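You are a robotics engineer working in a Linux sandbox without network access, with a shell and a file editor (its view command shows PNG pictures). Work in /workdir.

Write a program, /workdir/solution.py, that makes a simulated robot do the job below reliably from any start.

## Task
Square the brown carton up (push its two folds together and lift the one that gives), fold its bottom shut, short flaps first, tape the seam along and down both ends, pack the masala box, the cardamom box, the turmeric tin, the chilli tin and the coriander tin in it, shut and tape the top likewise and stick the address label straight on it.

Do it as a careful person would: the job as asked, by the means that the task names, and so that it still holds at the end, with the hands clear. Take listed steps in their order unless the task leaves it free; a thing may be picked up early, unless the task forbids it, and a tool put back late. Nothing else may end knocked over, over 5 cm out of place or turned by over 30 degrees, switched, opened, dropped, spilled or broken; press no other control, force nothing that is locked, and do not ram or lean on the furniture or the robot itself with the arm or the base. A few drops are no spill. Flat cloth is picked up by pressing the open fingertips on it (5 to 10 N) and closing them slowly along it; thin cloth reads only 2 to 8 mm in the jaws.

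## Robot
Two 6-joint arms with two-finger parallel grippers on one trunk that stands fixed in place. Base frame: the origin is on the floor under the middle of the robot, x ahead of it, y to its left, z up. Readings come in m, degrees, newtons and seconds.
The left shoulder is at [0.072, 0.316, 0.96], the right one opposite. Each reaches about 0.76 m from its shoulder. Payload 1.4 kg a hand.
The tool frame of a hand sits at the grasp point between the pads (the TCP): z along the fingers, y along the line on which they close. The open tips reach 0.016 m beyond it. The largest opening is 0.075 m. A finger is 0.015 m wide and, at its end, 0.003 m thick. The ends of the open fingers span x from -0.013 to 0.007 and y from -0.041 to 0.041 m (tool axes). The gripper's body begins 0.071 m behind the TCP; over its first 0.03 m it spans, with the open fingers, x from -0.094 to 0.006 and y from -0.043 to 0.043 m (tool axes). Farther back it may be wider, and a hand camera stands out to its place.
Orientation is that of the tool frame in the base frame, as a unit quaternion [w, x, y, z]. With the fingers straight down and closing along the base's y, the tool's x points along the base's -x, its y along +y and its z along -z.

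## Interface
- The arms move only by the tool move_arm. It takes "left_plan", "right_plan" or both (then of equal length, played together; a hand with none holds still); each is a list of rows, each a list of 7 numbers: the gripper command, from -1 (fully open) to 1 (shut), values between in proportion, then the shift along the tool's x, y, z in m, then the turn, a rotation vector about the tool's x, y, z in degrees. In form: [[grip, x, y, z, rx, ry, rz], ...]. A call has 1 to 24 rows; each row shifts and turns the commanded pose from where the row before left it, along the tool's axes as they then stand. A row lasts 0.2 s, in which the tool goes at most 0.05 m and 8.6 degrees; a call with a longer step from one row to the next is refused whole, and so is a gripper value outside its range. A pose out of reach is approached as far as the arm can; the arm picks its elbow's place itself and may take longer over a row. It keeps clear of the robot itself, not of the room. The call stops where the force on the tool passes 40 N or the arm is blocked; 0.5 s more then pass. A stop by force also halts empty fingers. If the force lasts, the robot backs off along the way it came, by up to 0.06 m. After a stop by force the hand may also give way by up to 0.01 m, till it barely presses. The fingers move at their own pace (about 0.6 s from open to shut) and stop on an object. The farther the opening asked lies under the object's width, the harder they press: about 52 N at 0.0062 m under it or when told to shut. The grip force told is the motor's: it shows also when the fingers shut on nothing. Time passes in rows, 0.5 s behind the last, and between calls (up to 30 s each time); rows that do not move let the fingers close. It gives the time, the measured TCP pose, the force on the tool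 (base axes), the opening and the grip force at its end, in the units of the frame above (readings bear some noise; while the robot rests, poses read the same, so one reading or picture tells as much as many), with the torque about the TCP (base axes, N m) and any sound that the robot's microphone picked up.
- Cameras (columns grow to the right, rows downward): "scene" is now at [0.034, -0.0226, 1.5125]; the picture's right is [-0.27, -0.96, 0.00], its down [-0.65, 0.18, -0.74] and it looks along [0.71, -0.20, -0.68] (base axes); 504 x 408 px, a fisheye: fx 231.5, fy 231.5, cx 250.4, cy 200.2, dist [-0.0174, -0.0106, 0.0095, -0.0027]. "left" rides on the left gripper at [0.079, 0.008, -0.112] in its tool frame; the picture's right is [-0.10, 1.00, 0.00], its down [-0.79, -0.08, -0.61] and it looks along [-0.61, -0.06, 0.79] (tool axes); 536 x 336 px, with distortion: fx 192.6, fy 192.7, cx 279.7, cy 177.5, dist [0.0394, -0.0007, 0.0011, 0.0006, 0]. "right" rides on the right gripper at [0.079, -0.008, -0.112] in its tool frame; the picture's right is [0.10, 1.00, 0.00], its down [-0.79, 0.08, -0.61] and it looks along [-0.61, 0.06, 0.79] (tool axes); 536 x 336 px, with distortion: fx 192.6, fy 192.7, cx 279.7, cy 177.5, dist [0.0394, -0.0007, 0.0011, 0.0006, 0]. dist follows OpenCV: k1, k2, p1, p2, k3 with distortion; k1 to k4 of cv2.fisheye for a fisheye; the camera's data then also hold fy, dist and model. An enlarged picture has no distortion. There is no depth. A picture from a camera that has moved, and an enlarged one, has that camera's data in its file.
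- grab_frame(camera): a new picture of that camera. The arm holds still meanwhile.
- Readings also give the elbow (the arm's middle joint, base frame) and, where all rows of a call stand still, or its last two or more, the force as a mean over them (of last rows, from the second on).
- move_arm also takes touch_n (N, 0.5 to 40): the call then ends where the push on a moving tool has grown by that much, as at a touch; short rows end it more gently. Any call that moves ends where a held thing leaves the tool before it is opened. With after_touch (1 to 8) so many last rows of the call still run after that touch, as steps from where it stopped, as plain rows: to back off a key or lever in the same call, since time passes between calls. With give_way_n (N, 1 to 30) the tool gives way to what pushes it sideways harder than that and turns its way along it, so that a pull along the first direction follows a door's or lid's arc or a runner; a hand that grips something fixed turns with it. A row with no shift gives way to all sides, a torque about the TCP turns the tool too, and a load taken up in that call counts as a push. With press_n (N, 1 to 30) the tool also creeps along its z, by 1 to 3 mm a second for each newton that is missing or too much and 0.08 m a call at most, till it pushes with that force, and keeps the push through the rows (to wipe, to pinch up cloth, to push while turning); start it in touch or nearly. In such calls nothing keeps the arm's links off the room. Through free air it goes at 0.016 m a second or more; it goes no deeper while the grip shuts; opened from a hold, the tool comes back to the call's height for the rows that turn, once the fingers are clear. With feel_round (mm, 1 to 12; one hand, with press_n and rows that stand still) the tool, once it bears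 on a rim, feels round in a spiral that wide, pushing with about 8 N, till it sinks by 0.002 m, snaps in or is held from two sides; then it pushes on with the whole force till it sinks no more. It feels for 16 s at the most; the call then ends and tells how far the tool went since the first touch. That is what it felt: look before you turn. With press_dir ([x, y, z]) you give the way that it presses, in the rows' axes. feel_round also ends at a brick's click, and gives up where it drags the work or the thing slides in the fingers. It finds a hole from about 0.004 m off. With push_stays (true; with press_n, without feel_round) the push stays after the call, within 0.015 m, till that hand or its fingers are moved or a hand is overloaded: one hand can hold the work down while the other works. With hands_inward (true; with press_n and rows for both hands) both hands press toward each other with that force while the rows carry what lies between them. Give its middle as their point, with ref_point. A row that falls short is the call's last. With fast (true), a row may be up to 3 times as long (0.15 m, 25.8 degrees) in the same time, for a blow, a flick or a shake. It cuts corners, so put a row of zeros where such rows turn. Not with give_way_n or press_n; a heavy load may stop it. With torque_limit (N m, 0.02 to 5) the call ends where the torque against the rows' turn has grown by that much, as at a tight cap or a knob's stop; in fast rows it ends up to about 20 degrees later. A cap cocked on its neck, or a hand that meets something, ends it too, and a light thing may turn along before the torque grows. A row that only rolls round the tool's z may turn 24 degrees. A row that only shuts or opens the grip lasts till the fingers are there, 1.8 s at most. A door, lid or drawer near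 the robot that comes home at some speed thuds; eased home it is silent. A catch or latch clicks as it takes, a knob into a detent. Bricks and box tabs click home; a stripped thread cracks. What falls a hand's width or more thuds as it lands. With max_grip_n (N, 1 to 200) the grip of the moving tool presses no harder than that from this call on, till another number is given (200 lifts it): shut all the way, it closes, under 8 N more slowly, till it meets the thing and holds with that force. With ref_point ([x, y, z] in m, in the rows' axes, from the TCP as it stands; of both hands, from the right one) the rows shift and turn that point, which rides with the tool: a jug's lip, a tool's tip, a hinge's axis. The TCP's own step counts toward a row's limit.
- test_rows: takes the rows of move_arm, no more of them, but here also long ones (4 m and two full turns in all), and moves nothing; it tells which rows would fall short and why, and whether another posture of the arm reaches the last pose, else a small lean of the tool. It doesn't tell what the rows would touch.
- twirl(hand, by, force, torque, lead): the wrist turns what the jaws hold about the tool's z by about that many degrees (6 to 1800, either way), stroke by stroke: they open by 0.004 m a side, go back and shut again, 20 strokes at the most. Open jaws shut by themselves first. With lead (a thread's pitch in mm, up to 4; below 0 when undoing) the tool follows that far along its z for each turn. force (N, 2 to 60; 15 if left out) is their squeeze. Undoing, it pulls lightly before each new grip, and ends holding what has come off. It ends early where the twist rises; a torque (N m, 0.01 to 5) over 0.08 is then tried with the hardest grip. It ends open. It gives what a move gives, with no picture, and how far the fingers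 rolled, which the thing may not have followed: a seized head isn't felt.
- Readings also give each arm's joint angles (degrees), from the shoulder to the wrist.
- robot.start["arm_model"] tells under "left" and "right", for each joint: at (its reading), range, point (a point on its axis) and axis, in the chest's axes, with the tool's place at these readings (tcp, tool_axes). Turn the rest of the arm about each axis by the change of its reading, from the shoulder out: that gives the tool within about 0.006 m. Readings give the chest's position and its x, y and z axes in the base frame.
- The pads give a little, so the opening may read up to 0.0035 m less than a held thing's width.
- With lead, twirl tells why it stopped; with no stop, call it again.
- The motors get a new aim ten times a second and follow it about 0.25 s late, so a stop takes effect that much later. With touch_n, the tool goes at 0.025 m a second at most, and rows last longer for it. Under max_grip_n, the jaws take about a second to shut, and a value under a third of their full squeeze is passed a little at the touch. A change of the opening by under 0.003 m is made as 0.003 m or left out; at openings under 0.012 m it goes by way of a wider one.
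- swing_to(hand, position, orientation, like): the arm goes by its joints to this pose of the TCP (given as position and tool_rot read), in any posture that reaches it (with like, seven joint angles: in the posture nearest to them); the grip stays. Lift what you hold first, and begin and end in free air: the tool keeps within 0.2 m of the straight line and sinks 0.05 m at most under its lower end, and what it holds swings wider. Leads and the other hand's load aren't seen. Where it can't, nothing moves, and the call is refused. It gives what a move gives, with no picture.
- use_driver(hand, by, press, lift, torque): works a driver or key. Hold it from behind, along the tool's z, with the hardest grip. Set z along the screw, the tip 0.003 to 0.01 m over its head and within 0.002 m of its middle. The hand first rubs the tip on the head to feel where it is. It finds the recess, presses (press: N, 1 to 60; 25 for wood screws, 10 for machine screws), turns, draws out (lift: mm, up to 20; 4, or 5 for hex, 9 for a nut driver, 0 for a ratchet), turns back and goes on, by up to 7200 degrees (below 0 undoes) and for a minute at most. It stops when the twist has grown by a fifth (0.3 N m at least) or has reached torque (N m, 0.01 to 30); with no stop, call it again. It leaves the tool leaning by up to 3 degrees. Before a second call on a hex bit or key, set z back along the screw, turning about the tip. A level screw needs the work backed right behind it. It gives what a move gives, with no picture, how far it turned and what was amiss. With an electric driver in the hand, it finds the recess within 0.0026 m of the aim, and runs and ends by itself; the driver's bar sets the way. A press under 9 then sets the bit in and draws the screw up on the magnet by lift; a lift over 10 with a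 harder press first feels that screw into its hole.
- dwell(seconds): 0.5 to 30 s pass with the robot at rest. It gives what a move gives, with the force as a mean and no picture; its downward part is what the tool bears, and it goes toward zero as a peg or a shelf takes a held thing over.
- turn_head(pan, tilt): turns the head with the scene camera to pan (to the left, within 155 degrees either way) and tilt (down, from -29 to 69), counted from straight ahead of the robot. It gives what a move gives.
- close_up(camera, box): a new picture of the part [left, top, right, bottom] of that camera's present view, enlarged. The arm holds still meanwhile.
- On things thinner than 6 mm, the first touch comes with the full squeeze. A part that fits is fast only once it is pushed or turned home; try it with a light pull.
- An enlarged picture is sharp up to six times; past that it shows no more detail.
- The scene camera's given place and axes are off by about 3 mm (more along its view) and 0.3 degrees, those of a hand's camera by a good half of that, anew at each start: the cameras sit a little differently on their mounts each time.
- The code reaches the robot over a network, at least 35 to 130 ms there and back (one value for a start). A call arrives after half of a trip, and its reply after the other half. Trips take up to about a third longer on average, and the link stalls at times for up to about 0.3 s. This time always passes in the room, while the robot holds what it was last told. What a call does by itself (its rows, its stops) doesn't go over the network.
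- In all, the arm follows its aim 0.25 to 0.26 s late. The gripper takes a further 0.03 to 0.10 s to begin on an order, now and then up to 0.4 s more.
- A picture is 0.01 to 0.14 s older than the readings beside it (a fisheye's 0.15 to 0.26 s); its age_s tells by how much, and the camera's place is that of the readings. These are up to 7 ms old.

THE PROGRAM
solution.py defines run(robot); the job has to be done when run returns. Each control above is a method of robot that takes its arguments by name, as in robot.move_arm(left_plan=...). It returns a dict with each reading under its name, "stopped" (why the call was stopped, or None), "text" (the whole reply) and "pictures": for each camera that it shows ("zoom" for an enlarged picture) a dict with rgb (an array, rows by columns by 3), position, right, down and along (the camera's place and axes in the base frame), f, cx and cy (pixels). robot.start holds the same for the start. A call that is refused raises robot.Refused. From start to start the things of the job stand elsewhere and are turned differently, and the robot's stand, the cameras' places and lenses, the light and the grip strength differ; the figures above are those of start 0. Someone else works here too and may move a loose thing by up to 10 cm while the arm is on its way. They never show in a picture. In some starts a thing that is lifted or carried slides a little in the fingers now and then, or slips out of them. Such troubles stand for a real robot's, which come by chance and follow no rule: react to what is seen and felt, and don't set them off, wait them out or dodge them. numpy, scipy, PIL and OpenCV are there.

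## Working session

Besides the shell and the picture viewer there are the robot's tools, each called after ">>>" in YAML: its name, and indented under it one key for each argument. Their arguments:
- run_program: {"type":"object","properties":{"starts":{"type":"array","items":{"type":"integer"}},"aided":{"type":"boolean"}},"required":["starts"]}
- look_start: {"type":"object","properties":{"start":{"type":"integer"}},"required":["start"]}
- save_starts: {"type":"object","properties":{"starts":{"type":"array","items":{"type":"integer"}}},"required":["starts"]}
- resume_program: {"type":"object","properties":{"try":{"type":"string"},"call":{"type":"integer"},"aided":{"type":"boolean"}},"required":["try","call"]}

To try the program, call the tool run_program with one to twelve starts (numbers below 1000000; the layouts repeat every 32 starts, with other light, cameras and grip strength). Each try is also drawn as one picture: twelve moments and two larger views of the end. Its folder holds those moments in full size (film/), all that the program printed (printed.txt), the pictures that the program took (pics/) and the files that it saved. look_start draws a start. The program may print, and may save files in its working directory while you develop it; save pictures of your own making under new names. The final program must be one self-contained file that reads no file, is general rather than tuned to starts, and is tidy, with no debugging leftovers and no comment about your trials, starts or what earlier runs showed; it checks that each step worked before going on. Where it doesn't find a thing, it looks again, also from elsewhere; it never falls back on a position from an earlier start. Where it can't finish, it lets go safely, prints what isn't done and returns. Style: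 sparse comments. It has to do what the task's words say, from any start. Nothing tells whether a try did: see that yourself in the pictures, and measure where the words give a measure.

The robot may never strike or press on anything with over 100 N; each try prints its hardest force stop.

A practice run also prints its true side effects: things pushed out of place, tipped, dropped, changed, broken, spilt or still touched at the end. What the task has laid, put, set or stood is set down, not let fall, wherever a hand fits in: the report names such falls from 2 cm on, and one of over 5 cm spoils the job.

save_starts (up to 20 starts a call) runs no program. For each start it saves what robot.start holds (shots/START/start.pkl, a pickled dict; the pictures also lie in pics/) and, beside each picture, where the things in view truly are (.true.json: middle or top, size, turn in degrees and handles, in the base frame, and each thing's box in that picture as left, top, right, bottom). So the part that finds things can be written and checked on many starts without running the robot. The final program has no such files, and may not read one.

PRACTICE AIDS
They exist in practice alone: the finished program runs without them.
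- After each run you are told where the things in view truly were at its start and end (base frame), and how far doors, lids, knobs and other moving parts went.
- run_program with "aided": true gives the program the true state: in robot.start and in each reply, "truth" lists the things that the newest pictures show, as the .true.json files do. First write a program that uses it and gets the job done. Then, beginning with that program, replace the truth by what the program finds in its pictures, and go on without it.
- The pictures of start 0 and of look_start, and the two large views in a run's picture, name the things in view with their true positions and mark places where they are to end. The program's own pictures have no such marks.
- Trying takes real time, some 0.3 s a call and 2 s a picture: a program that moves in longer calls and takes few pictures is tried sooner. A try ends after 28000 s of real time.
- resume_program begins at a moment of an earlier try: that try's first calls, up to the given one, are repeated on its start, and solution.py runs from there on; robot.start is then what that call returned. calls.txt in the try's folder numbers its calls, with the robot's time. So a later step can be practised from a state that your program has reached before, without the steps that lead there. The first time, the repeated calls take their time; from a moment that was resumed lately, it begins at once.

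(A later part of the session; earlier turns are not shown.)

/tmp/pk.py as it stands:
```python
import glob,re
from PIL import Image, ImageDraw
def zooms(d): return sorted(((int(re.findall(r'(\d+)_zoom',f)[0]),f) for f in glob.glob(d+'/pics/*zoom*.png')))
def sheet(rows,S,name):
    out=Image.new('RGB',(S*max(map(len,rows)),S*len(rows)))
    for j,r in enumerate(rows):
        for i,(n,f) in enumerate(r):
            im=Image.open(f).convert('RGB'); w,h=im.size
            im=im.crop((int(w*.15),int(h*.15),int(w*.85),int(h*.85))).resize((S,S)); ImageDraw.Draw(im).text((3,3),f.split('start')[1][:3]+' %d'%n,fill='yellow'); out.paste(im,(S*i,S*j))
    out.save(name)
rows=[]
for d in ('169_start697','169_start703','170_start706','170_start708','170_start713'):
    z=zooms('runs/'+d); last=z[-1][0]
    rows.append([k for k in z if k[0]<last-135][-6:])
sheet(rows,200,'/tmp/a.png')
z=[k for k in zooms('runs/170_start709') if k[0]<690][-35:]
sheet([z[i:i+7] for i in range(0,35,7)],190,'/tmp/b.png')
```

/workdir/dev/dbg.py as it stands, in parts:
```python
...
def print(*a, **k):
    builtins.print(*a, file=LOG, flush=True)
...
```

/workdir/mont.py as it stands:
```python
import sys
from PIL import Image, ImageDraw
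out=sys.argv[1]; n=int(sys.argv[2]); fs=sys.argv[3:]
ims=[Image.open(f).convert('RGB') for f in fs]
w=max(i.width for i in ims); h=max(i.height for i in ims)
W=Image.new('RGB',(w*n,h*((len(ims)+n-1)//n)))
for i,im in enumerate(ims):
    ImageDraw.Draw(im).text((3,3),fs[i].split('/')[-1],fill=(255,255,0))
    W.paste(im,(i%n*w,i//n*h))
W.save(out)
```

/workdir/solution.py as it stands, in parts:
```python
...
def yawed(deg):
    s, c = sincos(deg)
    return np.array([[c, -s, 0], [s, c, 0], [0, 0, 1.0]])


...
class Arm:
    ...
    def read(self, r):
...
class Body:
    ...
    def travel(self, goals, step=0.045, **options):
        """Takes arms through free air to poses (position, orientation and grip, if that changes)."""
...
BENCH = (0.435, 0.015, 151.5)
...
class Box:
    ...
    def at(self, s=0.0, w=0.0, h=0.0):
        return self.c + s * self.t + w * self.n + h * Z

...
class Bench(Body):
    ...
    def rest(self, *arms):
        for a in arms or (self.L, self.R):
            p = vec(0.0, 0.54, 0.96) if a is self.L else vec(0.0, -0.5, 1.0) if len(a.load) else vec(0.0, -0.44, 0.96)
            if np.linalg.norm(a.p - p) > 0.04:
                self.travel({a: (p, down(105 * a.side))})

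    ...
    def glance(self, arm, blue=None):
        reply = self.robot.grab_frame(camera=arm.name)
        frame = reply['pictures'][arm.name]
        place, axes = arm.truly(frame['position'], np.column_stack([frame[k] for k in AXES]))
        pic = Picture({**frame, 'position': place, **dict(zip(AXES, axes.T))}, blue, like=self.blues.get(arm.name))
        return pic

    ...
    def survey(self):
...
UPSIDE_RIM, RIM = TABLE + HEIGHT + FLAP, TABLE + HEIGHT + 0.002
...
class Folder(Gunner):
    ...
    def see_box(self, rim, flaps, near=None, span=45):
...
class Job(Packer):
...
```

View /tmp/a.png

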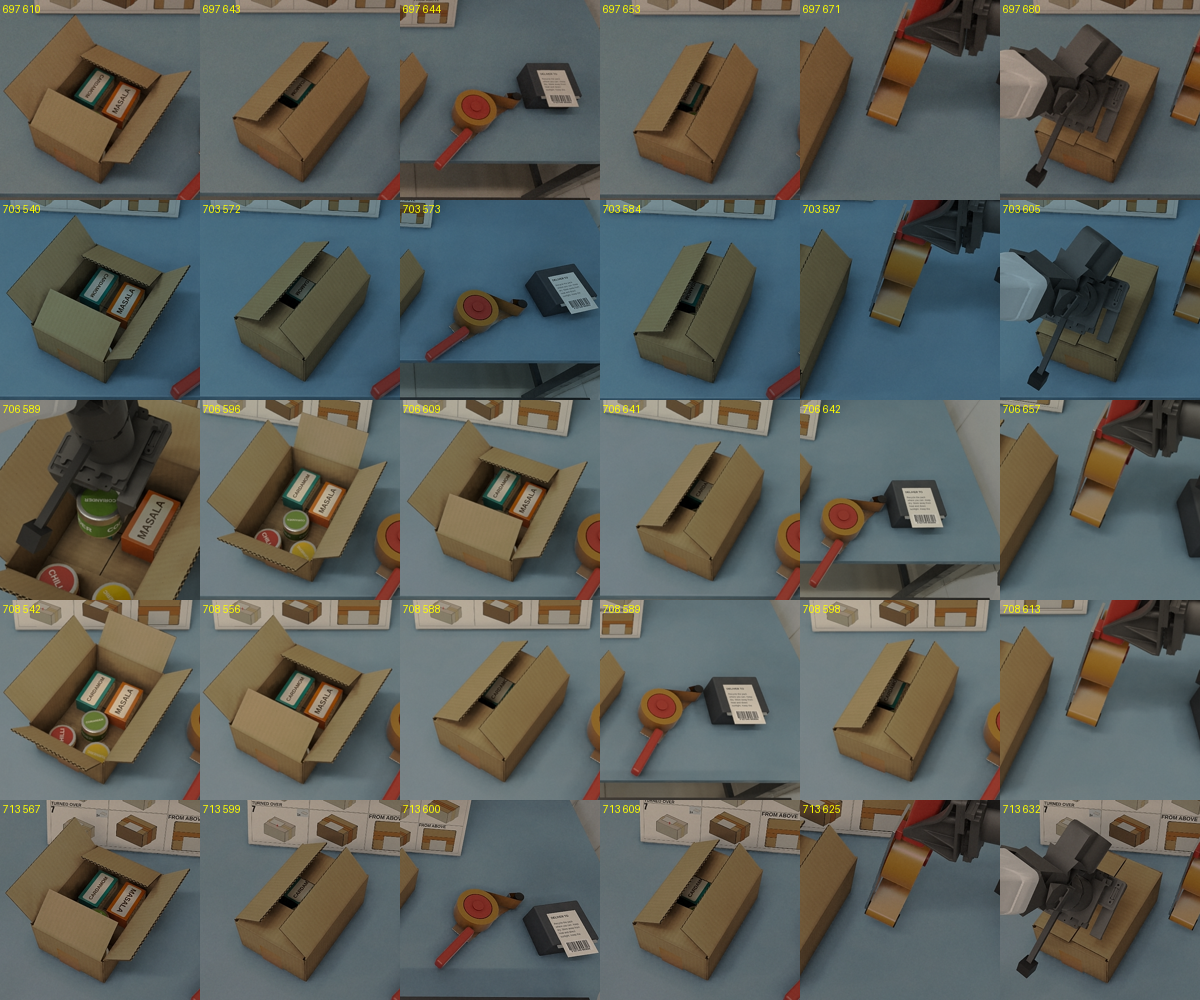

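View /tmp/b.png

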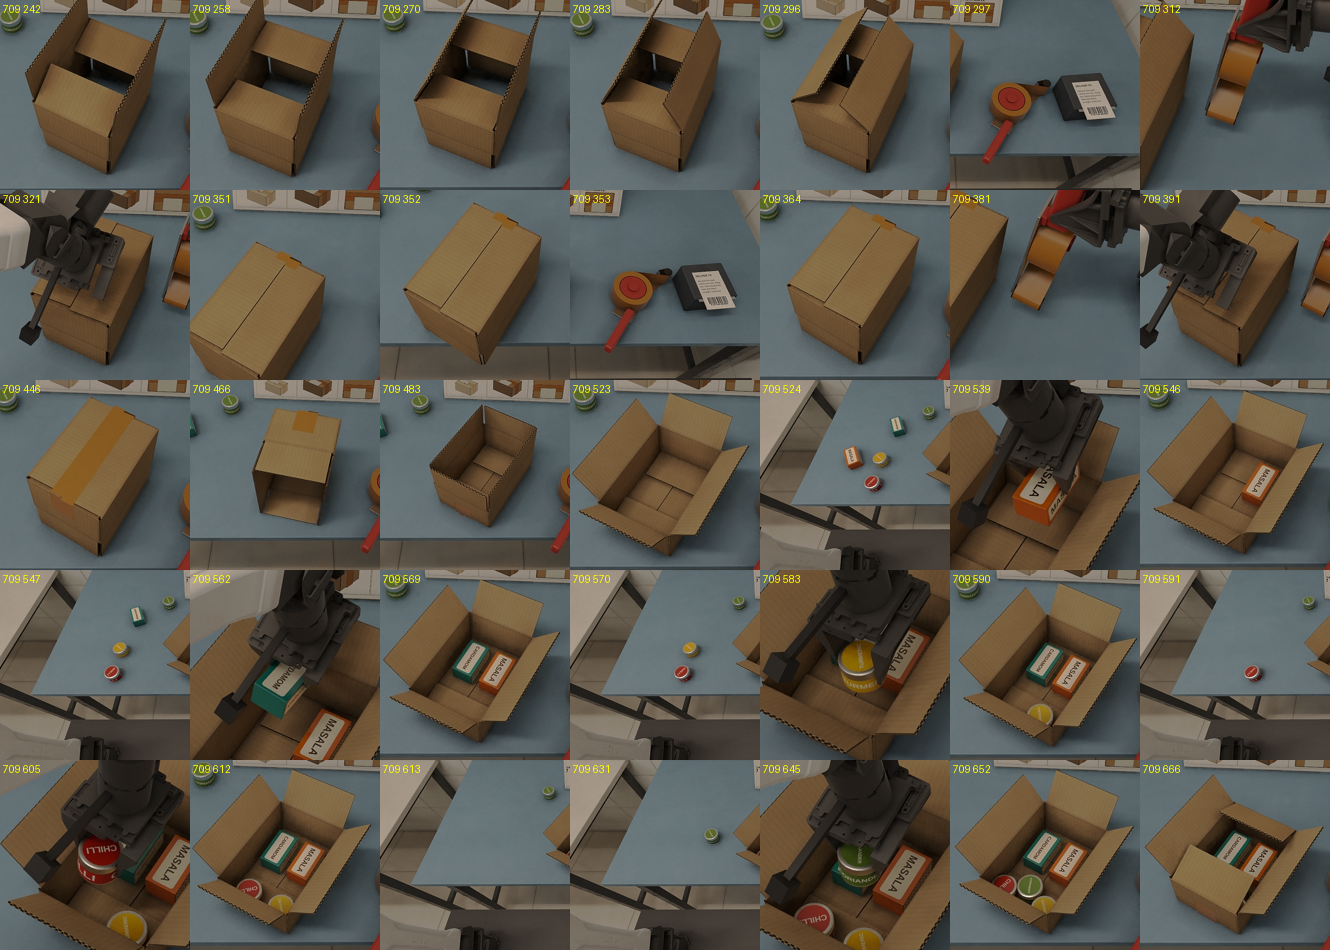

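View /workdir/runs/170_start709/film.png

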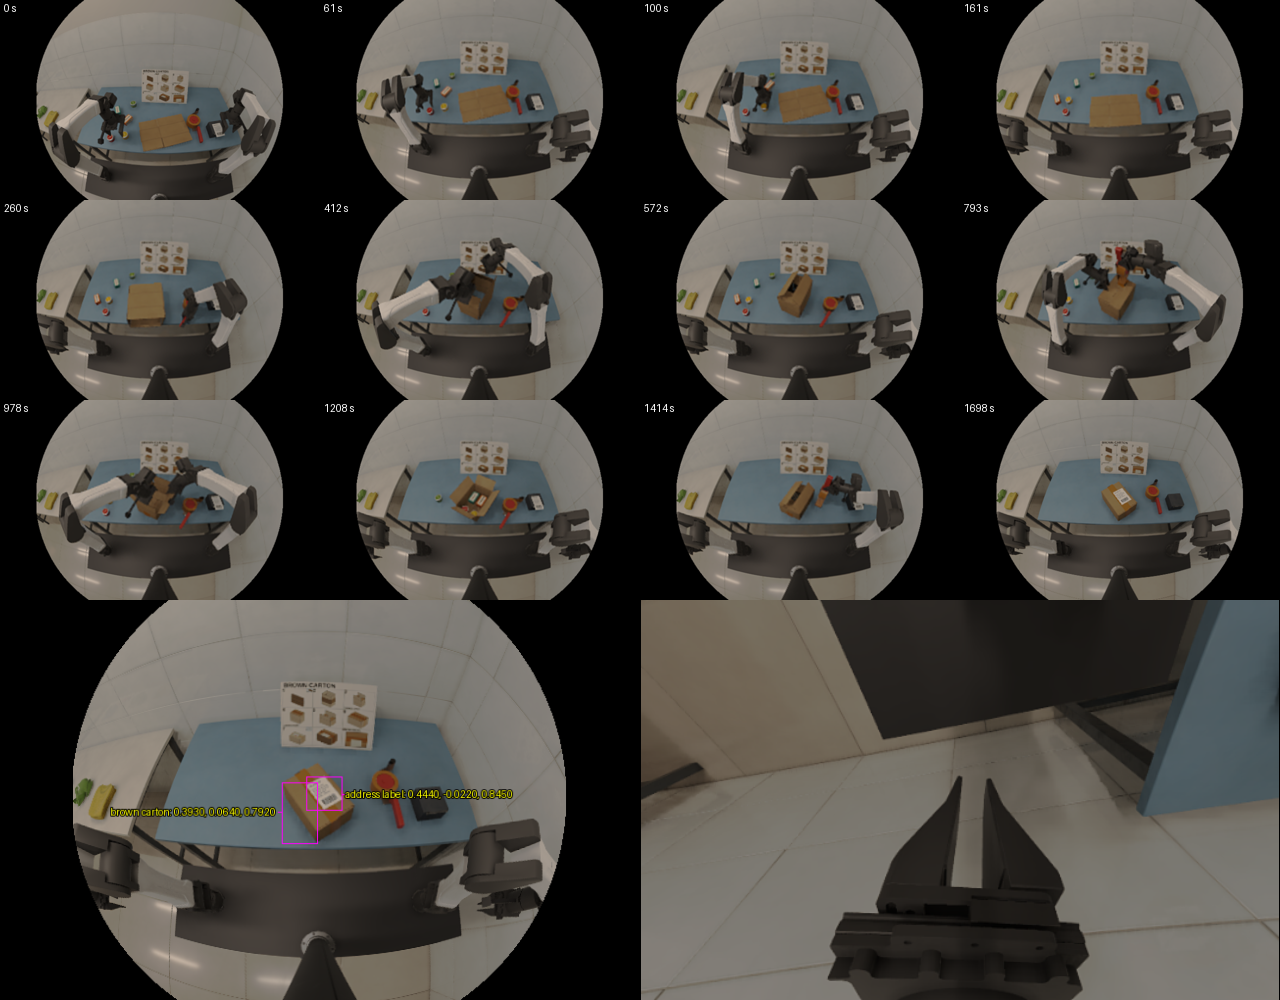

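```bash
cd /workdir; cat > /tmp/pk2.py <<'EOF'
exec(open('/tmp/pk.py').read().split('rows=[]')[0])
import numpy as np
def feat(f):
    a=np.array(Image.open(f).convert('RGB').resize((48,48)),float)[8:40,8:40]
    o=[]
    for c in (a.sum(2),(a[...,0]-a[...,2])/(a.sum(2)+1)): o.append((c-c.mean())/c.std())
    return np.ravel(o)
ref=dict(zooms('runs/170_start709'))
print([n for n in ref if n>666])
def match(d,n,lo,hi):
    z=zooms(d); last=z[-1][0]; r=feat(ref[n])
    return max((k for k in z if last-lo<k[0]<last-hi),key=lambda k:feat(k[1])@r)
sheet([[match('runs/'+d,652,200,130) for d in ('169_start697','169_start703','170_start713')]],300,'/tmp/a.png')
ds=sorted(glob.glob('runs/170_start*'))
def top(d):
    z=zooms(d); i=max(range(1,len(z)),key=lambda i:(z[i][0]-z[i-1][0])*(z[i][0]>z[-1][0]-90)); return z[i]
rows=[]
for part in (ds[:5],ds[5:]):
    rows+= [[match(d,446,440,300) for d in part],[match(d,466,420,280) for d in part],[top(d) for d in part]]
sheet(rows,220,'/tmp/b.png')
EOF
python3 /tmp/pk2.py; echo; grep -nE "truth|pickle|open\(|\.save\(|imwrite|#|print\(" solution.py | cut -c1-170; head -16 solution.py; python3 -m py_compile solution.py && echo ok; grep -niE '""".*(trial|start [0-9]|earlier run|debug)' solution.py
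```

```text
[699, 700, 710, 726, 735, 788, 789, 806, 818, 819, 835, 837, 858, 880]

2259:    def see_open(self, flaps):
2264:        self.see_open((-38, -38, -38, -38))
2532:        self.see_open(np.maximum(self.flaps, -38))
2705:            print(f'Stopped: {trouble}. Not done: {", ".join(name for name, _ in steps)}.')
2708:    print('The carton is packed, taped and labelled.')
from contextlib import suppress
from copy import copy
from functools import lru_cache, partial

import numpy as np
import cv2
from scipy.spatial.transform import Rotation as Rot
from scipy.optimize import least_squares

TABLE = 0.74
X, Y, Z = np.eye(3)
SWEEP = np.array([1.0, 1.0, 0.8, 0.5, 0.5, 0.3])
STIFFNESS = np.array([350.0, 350.0, 350.0, 10.0, 11.0, 10.0])
AXES = ('right', 'down', 'along')
SAG = np.array([-0.0014, 0.0, -0.0002])
FIXTURES = ('other arm', 'upper arm', 'trunk', 'table', 'wall', 'card', 'unseen')
ok
```

View /tmp/a.png

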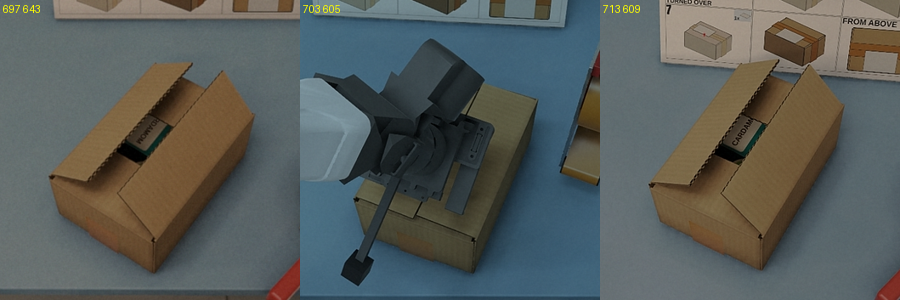

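View /tmp/b.png

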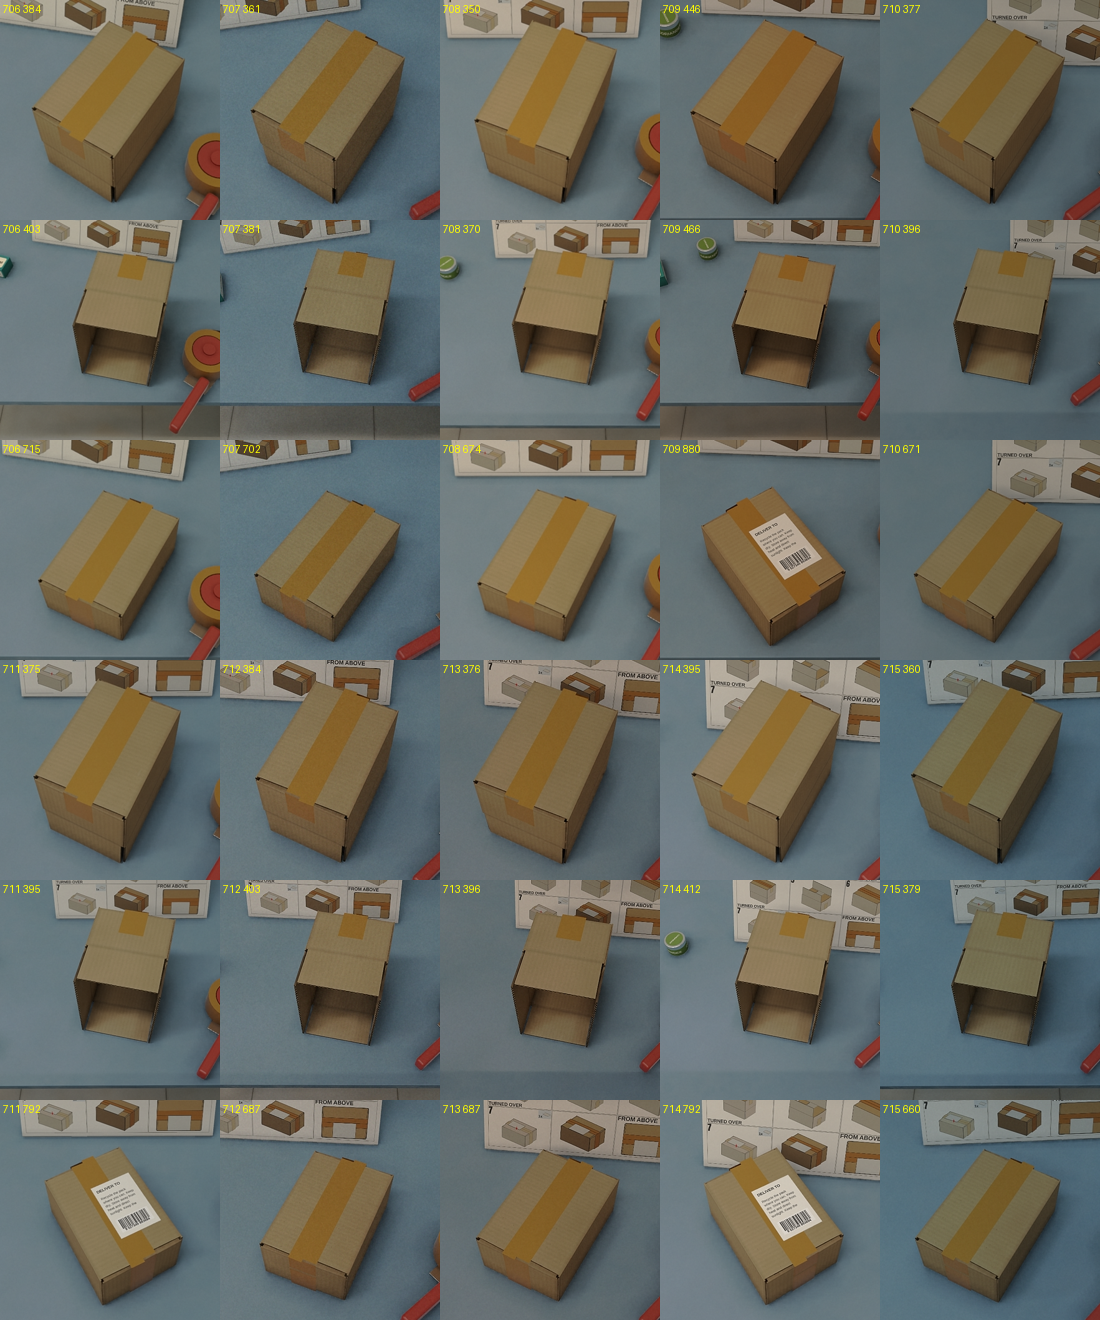

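```bash
cd /workdir; cat > /tmp/pk3.py <<'EOF'
exec(open('/tmp/pk.py').read().split('rows=[]')[0])
sheet([[[k for k in zooms('runs/'+d) if k[0]<n][-1] for d,n in (('169_start697',610),('169_start703',540),('170_start713',567))]],300,'/tmp/a.png')
EOF
python3 /tmp/pk3.py; ls runs/170_start715/pics | grep -v json | grep -v zoom | tr '\n' ' '; echo; grep -n "def tape_seam" -B22 -A10 solution.py | cut -c1-190
```

```text
000_left.png 000_right.png 000_scene.png 005_scene.png 012_left.png 014_left.png 017_left.png 023_right.png 026_right.png 028_right.png 036_left.png 050_left.png 063_left.png 078_left.png 142_right.png 288_right.png 291_right.png 295_right.png 309_right.png 348_right.png 351_right.png 429_left.png 450_left.png 472_left.png 494_left.png 505_left.png 526_left.png 590_right.png 593_right.png 597_right.png 610_right.png 650_right.png 652_right.png 664_right.png 691_right.png 
2430-        self.place_to_tape()
2431-        self.take_gun(TAPE_GRIP)
2432-        self.sight_roller()
2433-        self.hold_shut()
2434-        box = self.box
2435-        self.start_tape()
2436-        self.press_on(-0.05, 15)
2437-        self.unpin(0.02 * box.t)
2438-        self.pin(box.at(0, 0.06, 0.004), tool(-Z - 1.4 * box.n - 0.55 * box.t, -Z), 0.04, 20, 0.03)
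2439-        self.press_on(0.02, 34)
2440-        self.end_tape()
2441-        self.unpin(0.03 * box.n)
2442-        self.rest(self.L)
2443-        self.lay_gun(self.park)
2444-
2445-    def taped(self):
2446-        shut = self.is_shut()
2447-        box, pic = self.box, self.picture
2448-        richer = tape_along(pic, (*box.c[:2], box.yaw), box.c[2])
2449-        tail, *sides = [pic.share(pic.sat - pic.hue / 60, [box.at(LENGTH / 2, w, -0.034) + CORNERS * (0, 0.016, 0.012) @ yawed(-box.yaw)]) for w in (0, -0.052, 0.052)]
2450-        return shut and self.tape_ran and min(richer) > max(0.08, 0.45 * np.median(richer)) and tail - np.mean(sides) > 0.06
2451-
2452:    def tape_seam(self):
2453-        self.until(self.taped, 'the seam is not taped', self.lay_tape, tries=6)
2454-
2455-
2456-PACKET_SLOTS = ((-0.057, -0.033, 22), (-0.057, 0.033, 22))
2457-TIN_SLOTS = ((0.074, -0.033, 3), (0.074, 0.033, 3), (0.019, 0, 15))
2458-
2459-
2460-class Packer(Taper):
2461-    def free_slot(self, name):
2462-        """Place along and across the carton, and pitch of the hand, with room for the thing and the fingers."""
```

View /tmp/a.png

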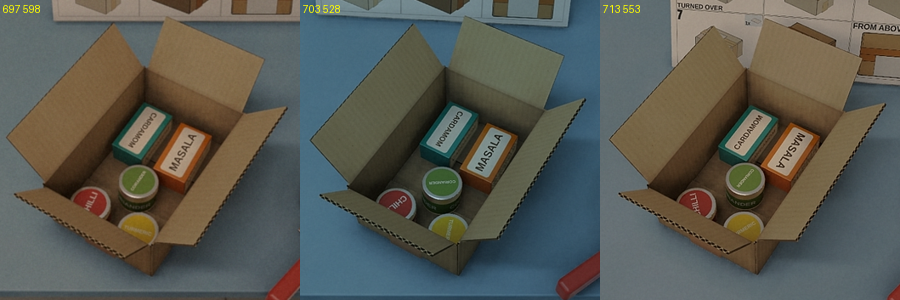

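```bash
cd /workdir/runs/170_start715/pics; python3 /workdir/mont.py /tmp/a.png 3 348_right.png 450_left.png 505_left.png 526_left.png 590_right.png 650_right.png 652_right.png 664_right.png 691_right.png; cd /workdir; grep -n "def place_box" -A28 solution.py | cut -c1-170; grep -n "def see_box" -A16 solution.py | cut -c1-170; grep -n "def survey" -A22 solution.py | cut -c1-170
```

```text
2144:    def place_box(self, goal, within, degrees, suits=lambda: True):
2145-        for _ in range(6):
2146-            if self.box_at(goal, within, degrees) and suits():
2147-                return
2148-            flaps = self.flaps
2149-            self.attempt(self.steer_box, np.array(goal), self.box_at(goal, min(within, 0.03), 90) and suits())
2150-            self.see_box(self.box.c[2], flaps, (*self.box.c[:2], goal[2]), 90)
2151-        if not self.box_at(goal, 1.6 * within, 1.6 * degrees):
2152-            raise Failed('the carton could not be slid into its place')
2153-
2154-    def make_room(self):
2155-        """Slides the carton away from the fallen gun."""
2156-        if self.box is not None and self.box.c[1] < 0.07:
2157-            self.place_box((0.41, 0.125, self.box.yaw), 0.03, 20)
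2158-            return True
2159-
2160-    def clamp(self, centre, yaw, roll, force=0.0, off=0.0):
2161-        """The open left fingertips and the shut right ones on the long walls, rolled with the carton."""
2162-        n = yawed(yaw - 90) @ X
2163-        left, right = (centre + s * (WIDTH / 2 + 0.0015 + off) * n for s in (1, -1))
2164-        Rl, Rr = tool(rot(n, roll - 82) @ -Z - n, -n), tool(rot(n, roll - 58) @ -Z + n, n) @ rot(Z, -90)
2165-        return {self.L: (*self.L.loaded(left - Rl @ (0.005, 0, 0.016), Rl, (-force * n, left)), opening(0.066)),
2166-                self.R: (*self.R.loaded(right - Rr @ (0, 0, 0.017), Rr, (force * n, right)), 1)}
2167-
2168-    def roll_over(self):
2169-        """Takes the carton between the hands and lays it on its far end, the open side toward the robot."""
2170-        self.place_box((BENCH[0] + 0.01, BENCH[1], 154), 0.03, 13)
2171-        box, yaw = self.box, 168
2172-        ahead, n = -yawed(yaw) @ X, yawed(yaw - 90) @ X
1750:    def see_box(self, rim, flaps, near=None, span=45):
1751-        near = vec(*self.box.c[:2], self.box.yaw) if near is None else np.array(near)
1752-        for _ in range(2):
1753-            pose = self.search('the carton', ((near[:2] + (0.04, 0), 75), (near[:2], 115)),
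1754-                               lambda pic: find_box(pic.ignore(self.whole, self.drawings), near, rim, flaps, span))
1755-            if np.linalg.norm(pose[:2] - near[:2]) < 0.07:
1756-                break
1757-            near[:2] = pose[:2]
1758-        self.note_box(pose, rim)
1759-
1760-    def restore(self, flaps):
1761-        """Finds the carton after an upset and, if it has been shoved, brings it back."""
1762-        self.see_box(self.box.c[2], flaps, (*self.box.c[:2], BENCH[2]), 90)
1763-        if abs(self.flaps[2:]).max() < 12:
1764-            self.true_tube(flaps, 2)
1765-        else:
1766-            self.into_reach()
1140:    def survey(self):
1141-        self.blocks['unseen'] = [slab((0.6, 0, 0), (0.8, 1.5, 0.09)), slab((0.8, 0, 0), (0.3, 0.6, 0.3)), slab((0.3, -0.72, 0), (1.5, 0.2, 1))]
1142-        self.take(self.robot.turn_head(pan=0, tilt=58))
1143-        self.persist(self.rest)
1144-        frame = self.robot.grab_frame(camera='scene')['pictures']['scene']
1145-        self.mount = find_mount(self.without_arms(Picture(frame)))
1146-        self.whole = Picture(frame, mount=self.mount)
1147-        self.edge, *self.ends, (x, low, high) = find_table(self.whole)
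1148-        del self.blocks['unseen']
1149-        self.note_card(x, low, high)
1150-        upright = self.whole.mask([CORNERS * (0.08, high - low, 0.3) + (x + 0.05, (low + high) / 2, TABLE + 0.15)])
1151-        self.drawings = cv2.dilate(upright & (self.whole.card() > 0.1), np.ones((3, 3), np.uint8))
1152-        self.blocks['wall'] = [slab((0.3, self.ends[0] - 0.12, 0), (1.5, 0.2, 1))]
1153-        self.see_goods(*GOODS)
1154-        self.see_gun()
1155-        self.see_feeder()
1156-        self.see_flat()
1157-        self.gun_home = self.gun
1158-        for arm in (self.L, self.R):
1159-            self.persist(self.calibrate, arm, [0.0, 0.06, -0.04, 0.1])
1160-
1161-    def calibrate(self, arm, nearer):
1162-        """Looks at the flat carton through the hand's camera to learn where the hand truly is."""
```

View /tmp/a.png

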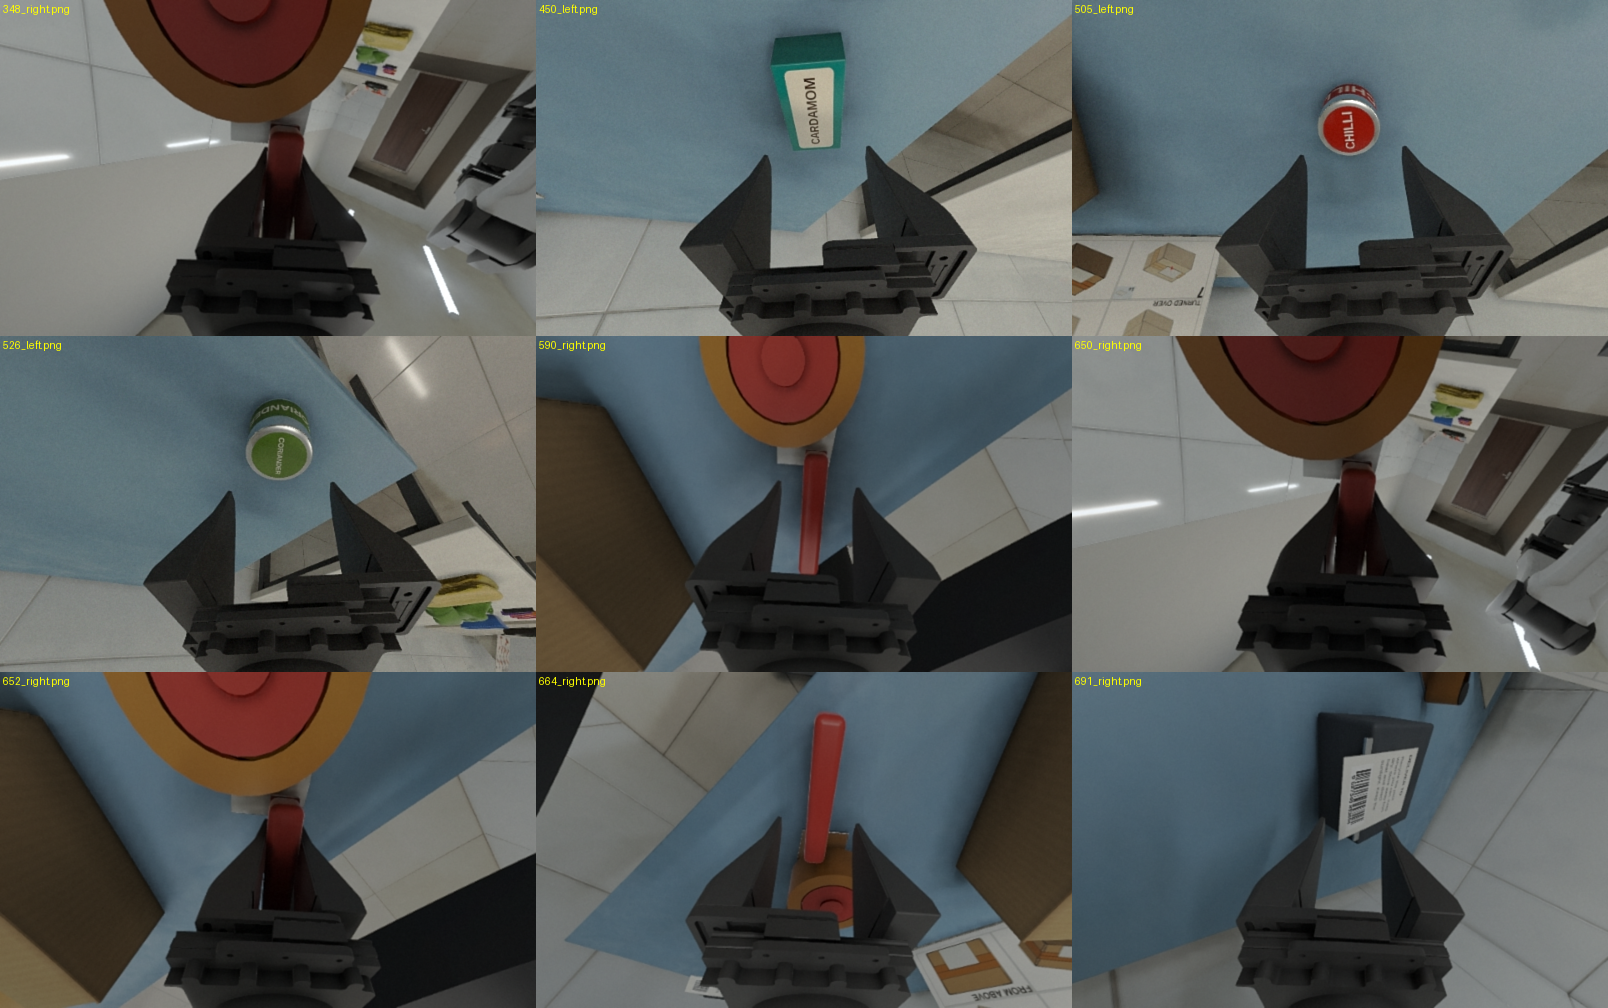

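```bash
cd /workdir; grep -n "^def tool" -A6 solution.py; cat dev/old/final_v3.py > solution.py; cat >> solution.py <<'EOF'


def run(robot):
    b = Job(robot)
    b.see_goods = b.see_feeder = b.see_flat = b.calibrate = lambda *a: None
    b.survey()
    b.see_box(RIM, (90, 90, 90, 90), (*BENCH[:2], 210))
    for s, h, yaw in ((-0.18, 0.05, 100), (-0.2, 0.0, 80), (-0.2, -0.04, 60)):
        try:
            b.travel({b.L: (b.box.at(s, 0.03, h), yawed(yaw) @ np.diag([1.0, -1, -1]), -1)})
            b.glance(b.L)
        except Exception as e:
            print(repr(e))
    b.rest()
EOF
python3 -m py_compile solution.py
```

```text
36:def tool(z, x):
37-    """Tool frame with the fingers along z and the camera on the side of x."""
38-    z = unit(z)
39-    x = unit(np.asarray(x, float) - z * np.dot(x, z))
40-    return np.column_stack([x, np.cross(z, x), z])
41-
42-
```

>>> resume_program:
  try: "170_start715"
  call: 681

```text
start 715: the program ran to its end; ended at 1422 s after 13 calls; force stops 0; side effects: none; picture: runs/171_start715/film.png
truly, at the start (base frame, m): brown carton middle [0.432, 0.021, 0.742], turned -87.0 degrees; masala box middle [0.469, 0.297, 0.758], turned 10.0 degrees; brown carton inside top [0.387, 0.019, 0.818], turned -87.0 degrees; cardamom box middle [0.601, 0.085, 0.758], turned 123.0 degrees; turmeric tin middle [0.305, 0.284, 0.76], turned 89.0 degrees; chilli tin middle [0.316, 0.401, 0.76], turned -156.0 degrees; coriander tin middle [0.417, 0.202, 0.76], turned -26.0 degrees; address label middle [0.452, -0.529, 0.815], turned -67.0 degrees; brown carton back bottom flap middle [0.35, -0.133, 0.751], turned to 0.0 degrees (shut 90.0, open 0.0); brown carton front bottom flap middle [0.343, 0.017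, 0.742], turned to 0.0 degrees (shut 90.0, open 0.0); brown carton left bottom flap middle [0.345, 0.052, 0.748], turned to 0.0 degrees (shut 90.0, open 0.0); brown carton left wall middle [0.43, 0.056, 0.748], turned to 2.0 degrees (shut 90.0, open 0.0); brown carton back wall middle [0.439, -0.128, 0.751], turned to 178.0 degrees (shut 90.0, open 0.0); brown carton left top flap middle [0.515, 0.061, 0.748], turned to 0.0 degrees (shut 90.0, open 0.0); brown carton front top flap middle [0.52, 0.026, 0.742], turned to 0.0 degrees (shut 90.0, open 0.0); brown carton back top flap middle [0.528, -0.124, 0.751], turned to 0.0 degrees (shut 90.0, open 0.0)
truly, at the end (base frame, m): brown carton middle [0.401, 0.067, 0.792], turned 33.0 degrees; address label middle [0.449, -0.02, 0.845], turned -58.0 degrees
truly, parts that move: brown carton back bottom flap turns from 90 (shut) to 0 (open) degrees: 0 at the start, -29.9 to 90.5 on the way, 90 at the end; brown carton front bottom flap turns from 90 (shut) to 0 (open) degrees: 0 at the start, -3.6 to 90.5 on the way, 90 at the end; brown carton left bottom flap turns from 90 (shut) to 0 (open) degrees: 0 at the start, -0.3 to 172 on the way, 89.7 at the end; brown carton left wall turns from 90 (shut) to 0 (open) degrees: 2 at the start, 2 to 135 on the way, 87.5 at the end; brown carton back wall turns from 90 (shut) to 0 (open) degrees: 178 at the start, 45 to 178 on the way, 92.5 at the end; brown carton left top flap turns from 90 (shut) to 0 (open) degrees: 0 at the start, -78.9 to 113.3 on the way, 90 at the end; brown carton front top flap turns from 90 (shut) to 0 (open) degrees: 0 at the start, -70.7 to 90.3 on the way, 90.3 at the end; brown carton back top flap turns from 90 (shut) to 0 (open) degrees: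 0 at the start, -80.7 to 90.3 on the way, 90.3 at the end
```

```bash
cd /workdir; cp dev/old/final_v3.py solution.py; cmp solution.py runs/170_start715/solution.py && echo restored; d=$(ls -d runs/171*); ls $d/pics | grep png; python3 mont.py /tmp/a.png 2 $(ls $d/pics/*left.png | tail -3)
```

```text
restored
741_zoom.png
743_scene.png
744_zoom.png
745_zoom.png
748_left.png
750_left.png
752_left.png
```

View /tmp/a.png

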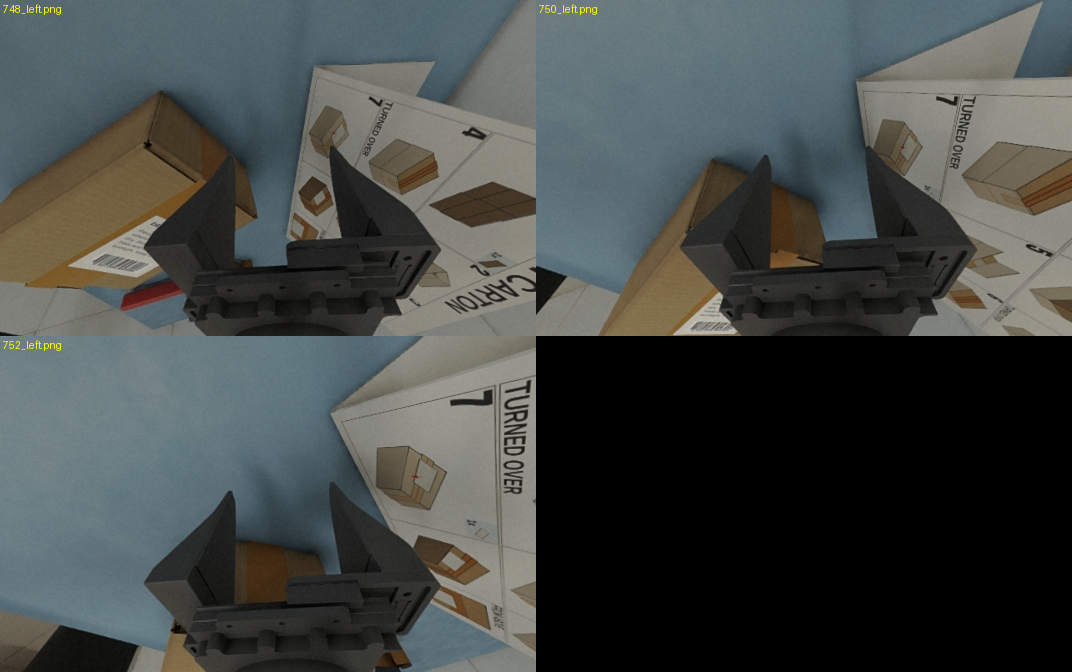

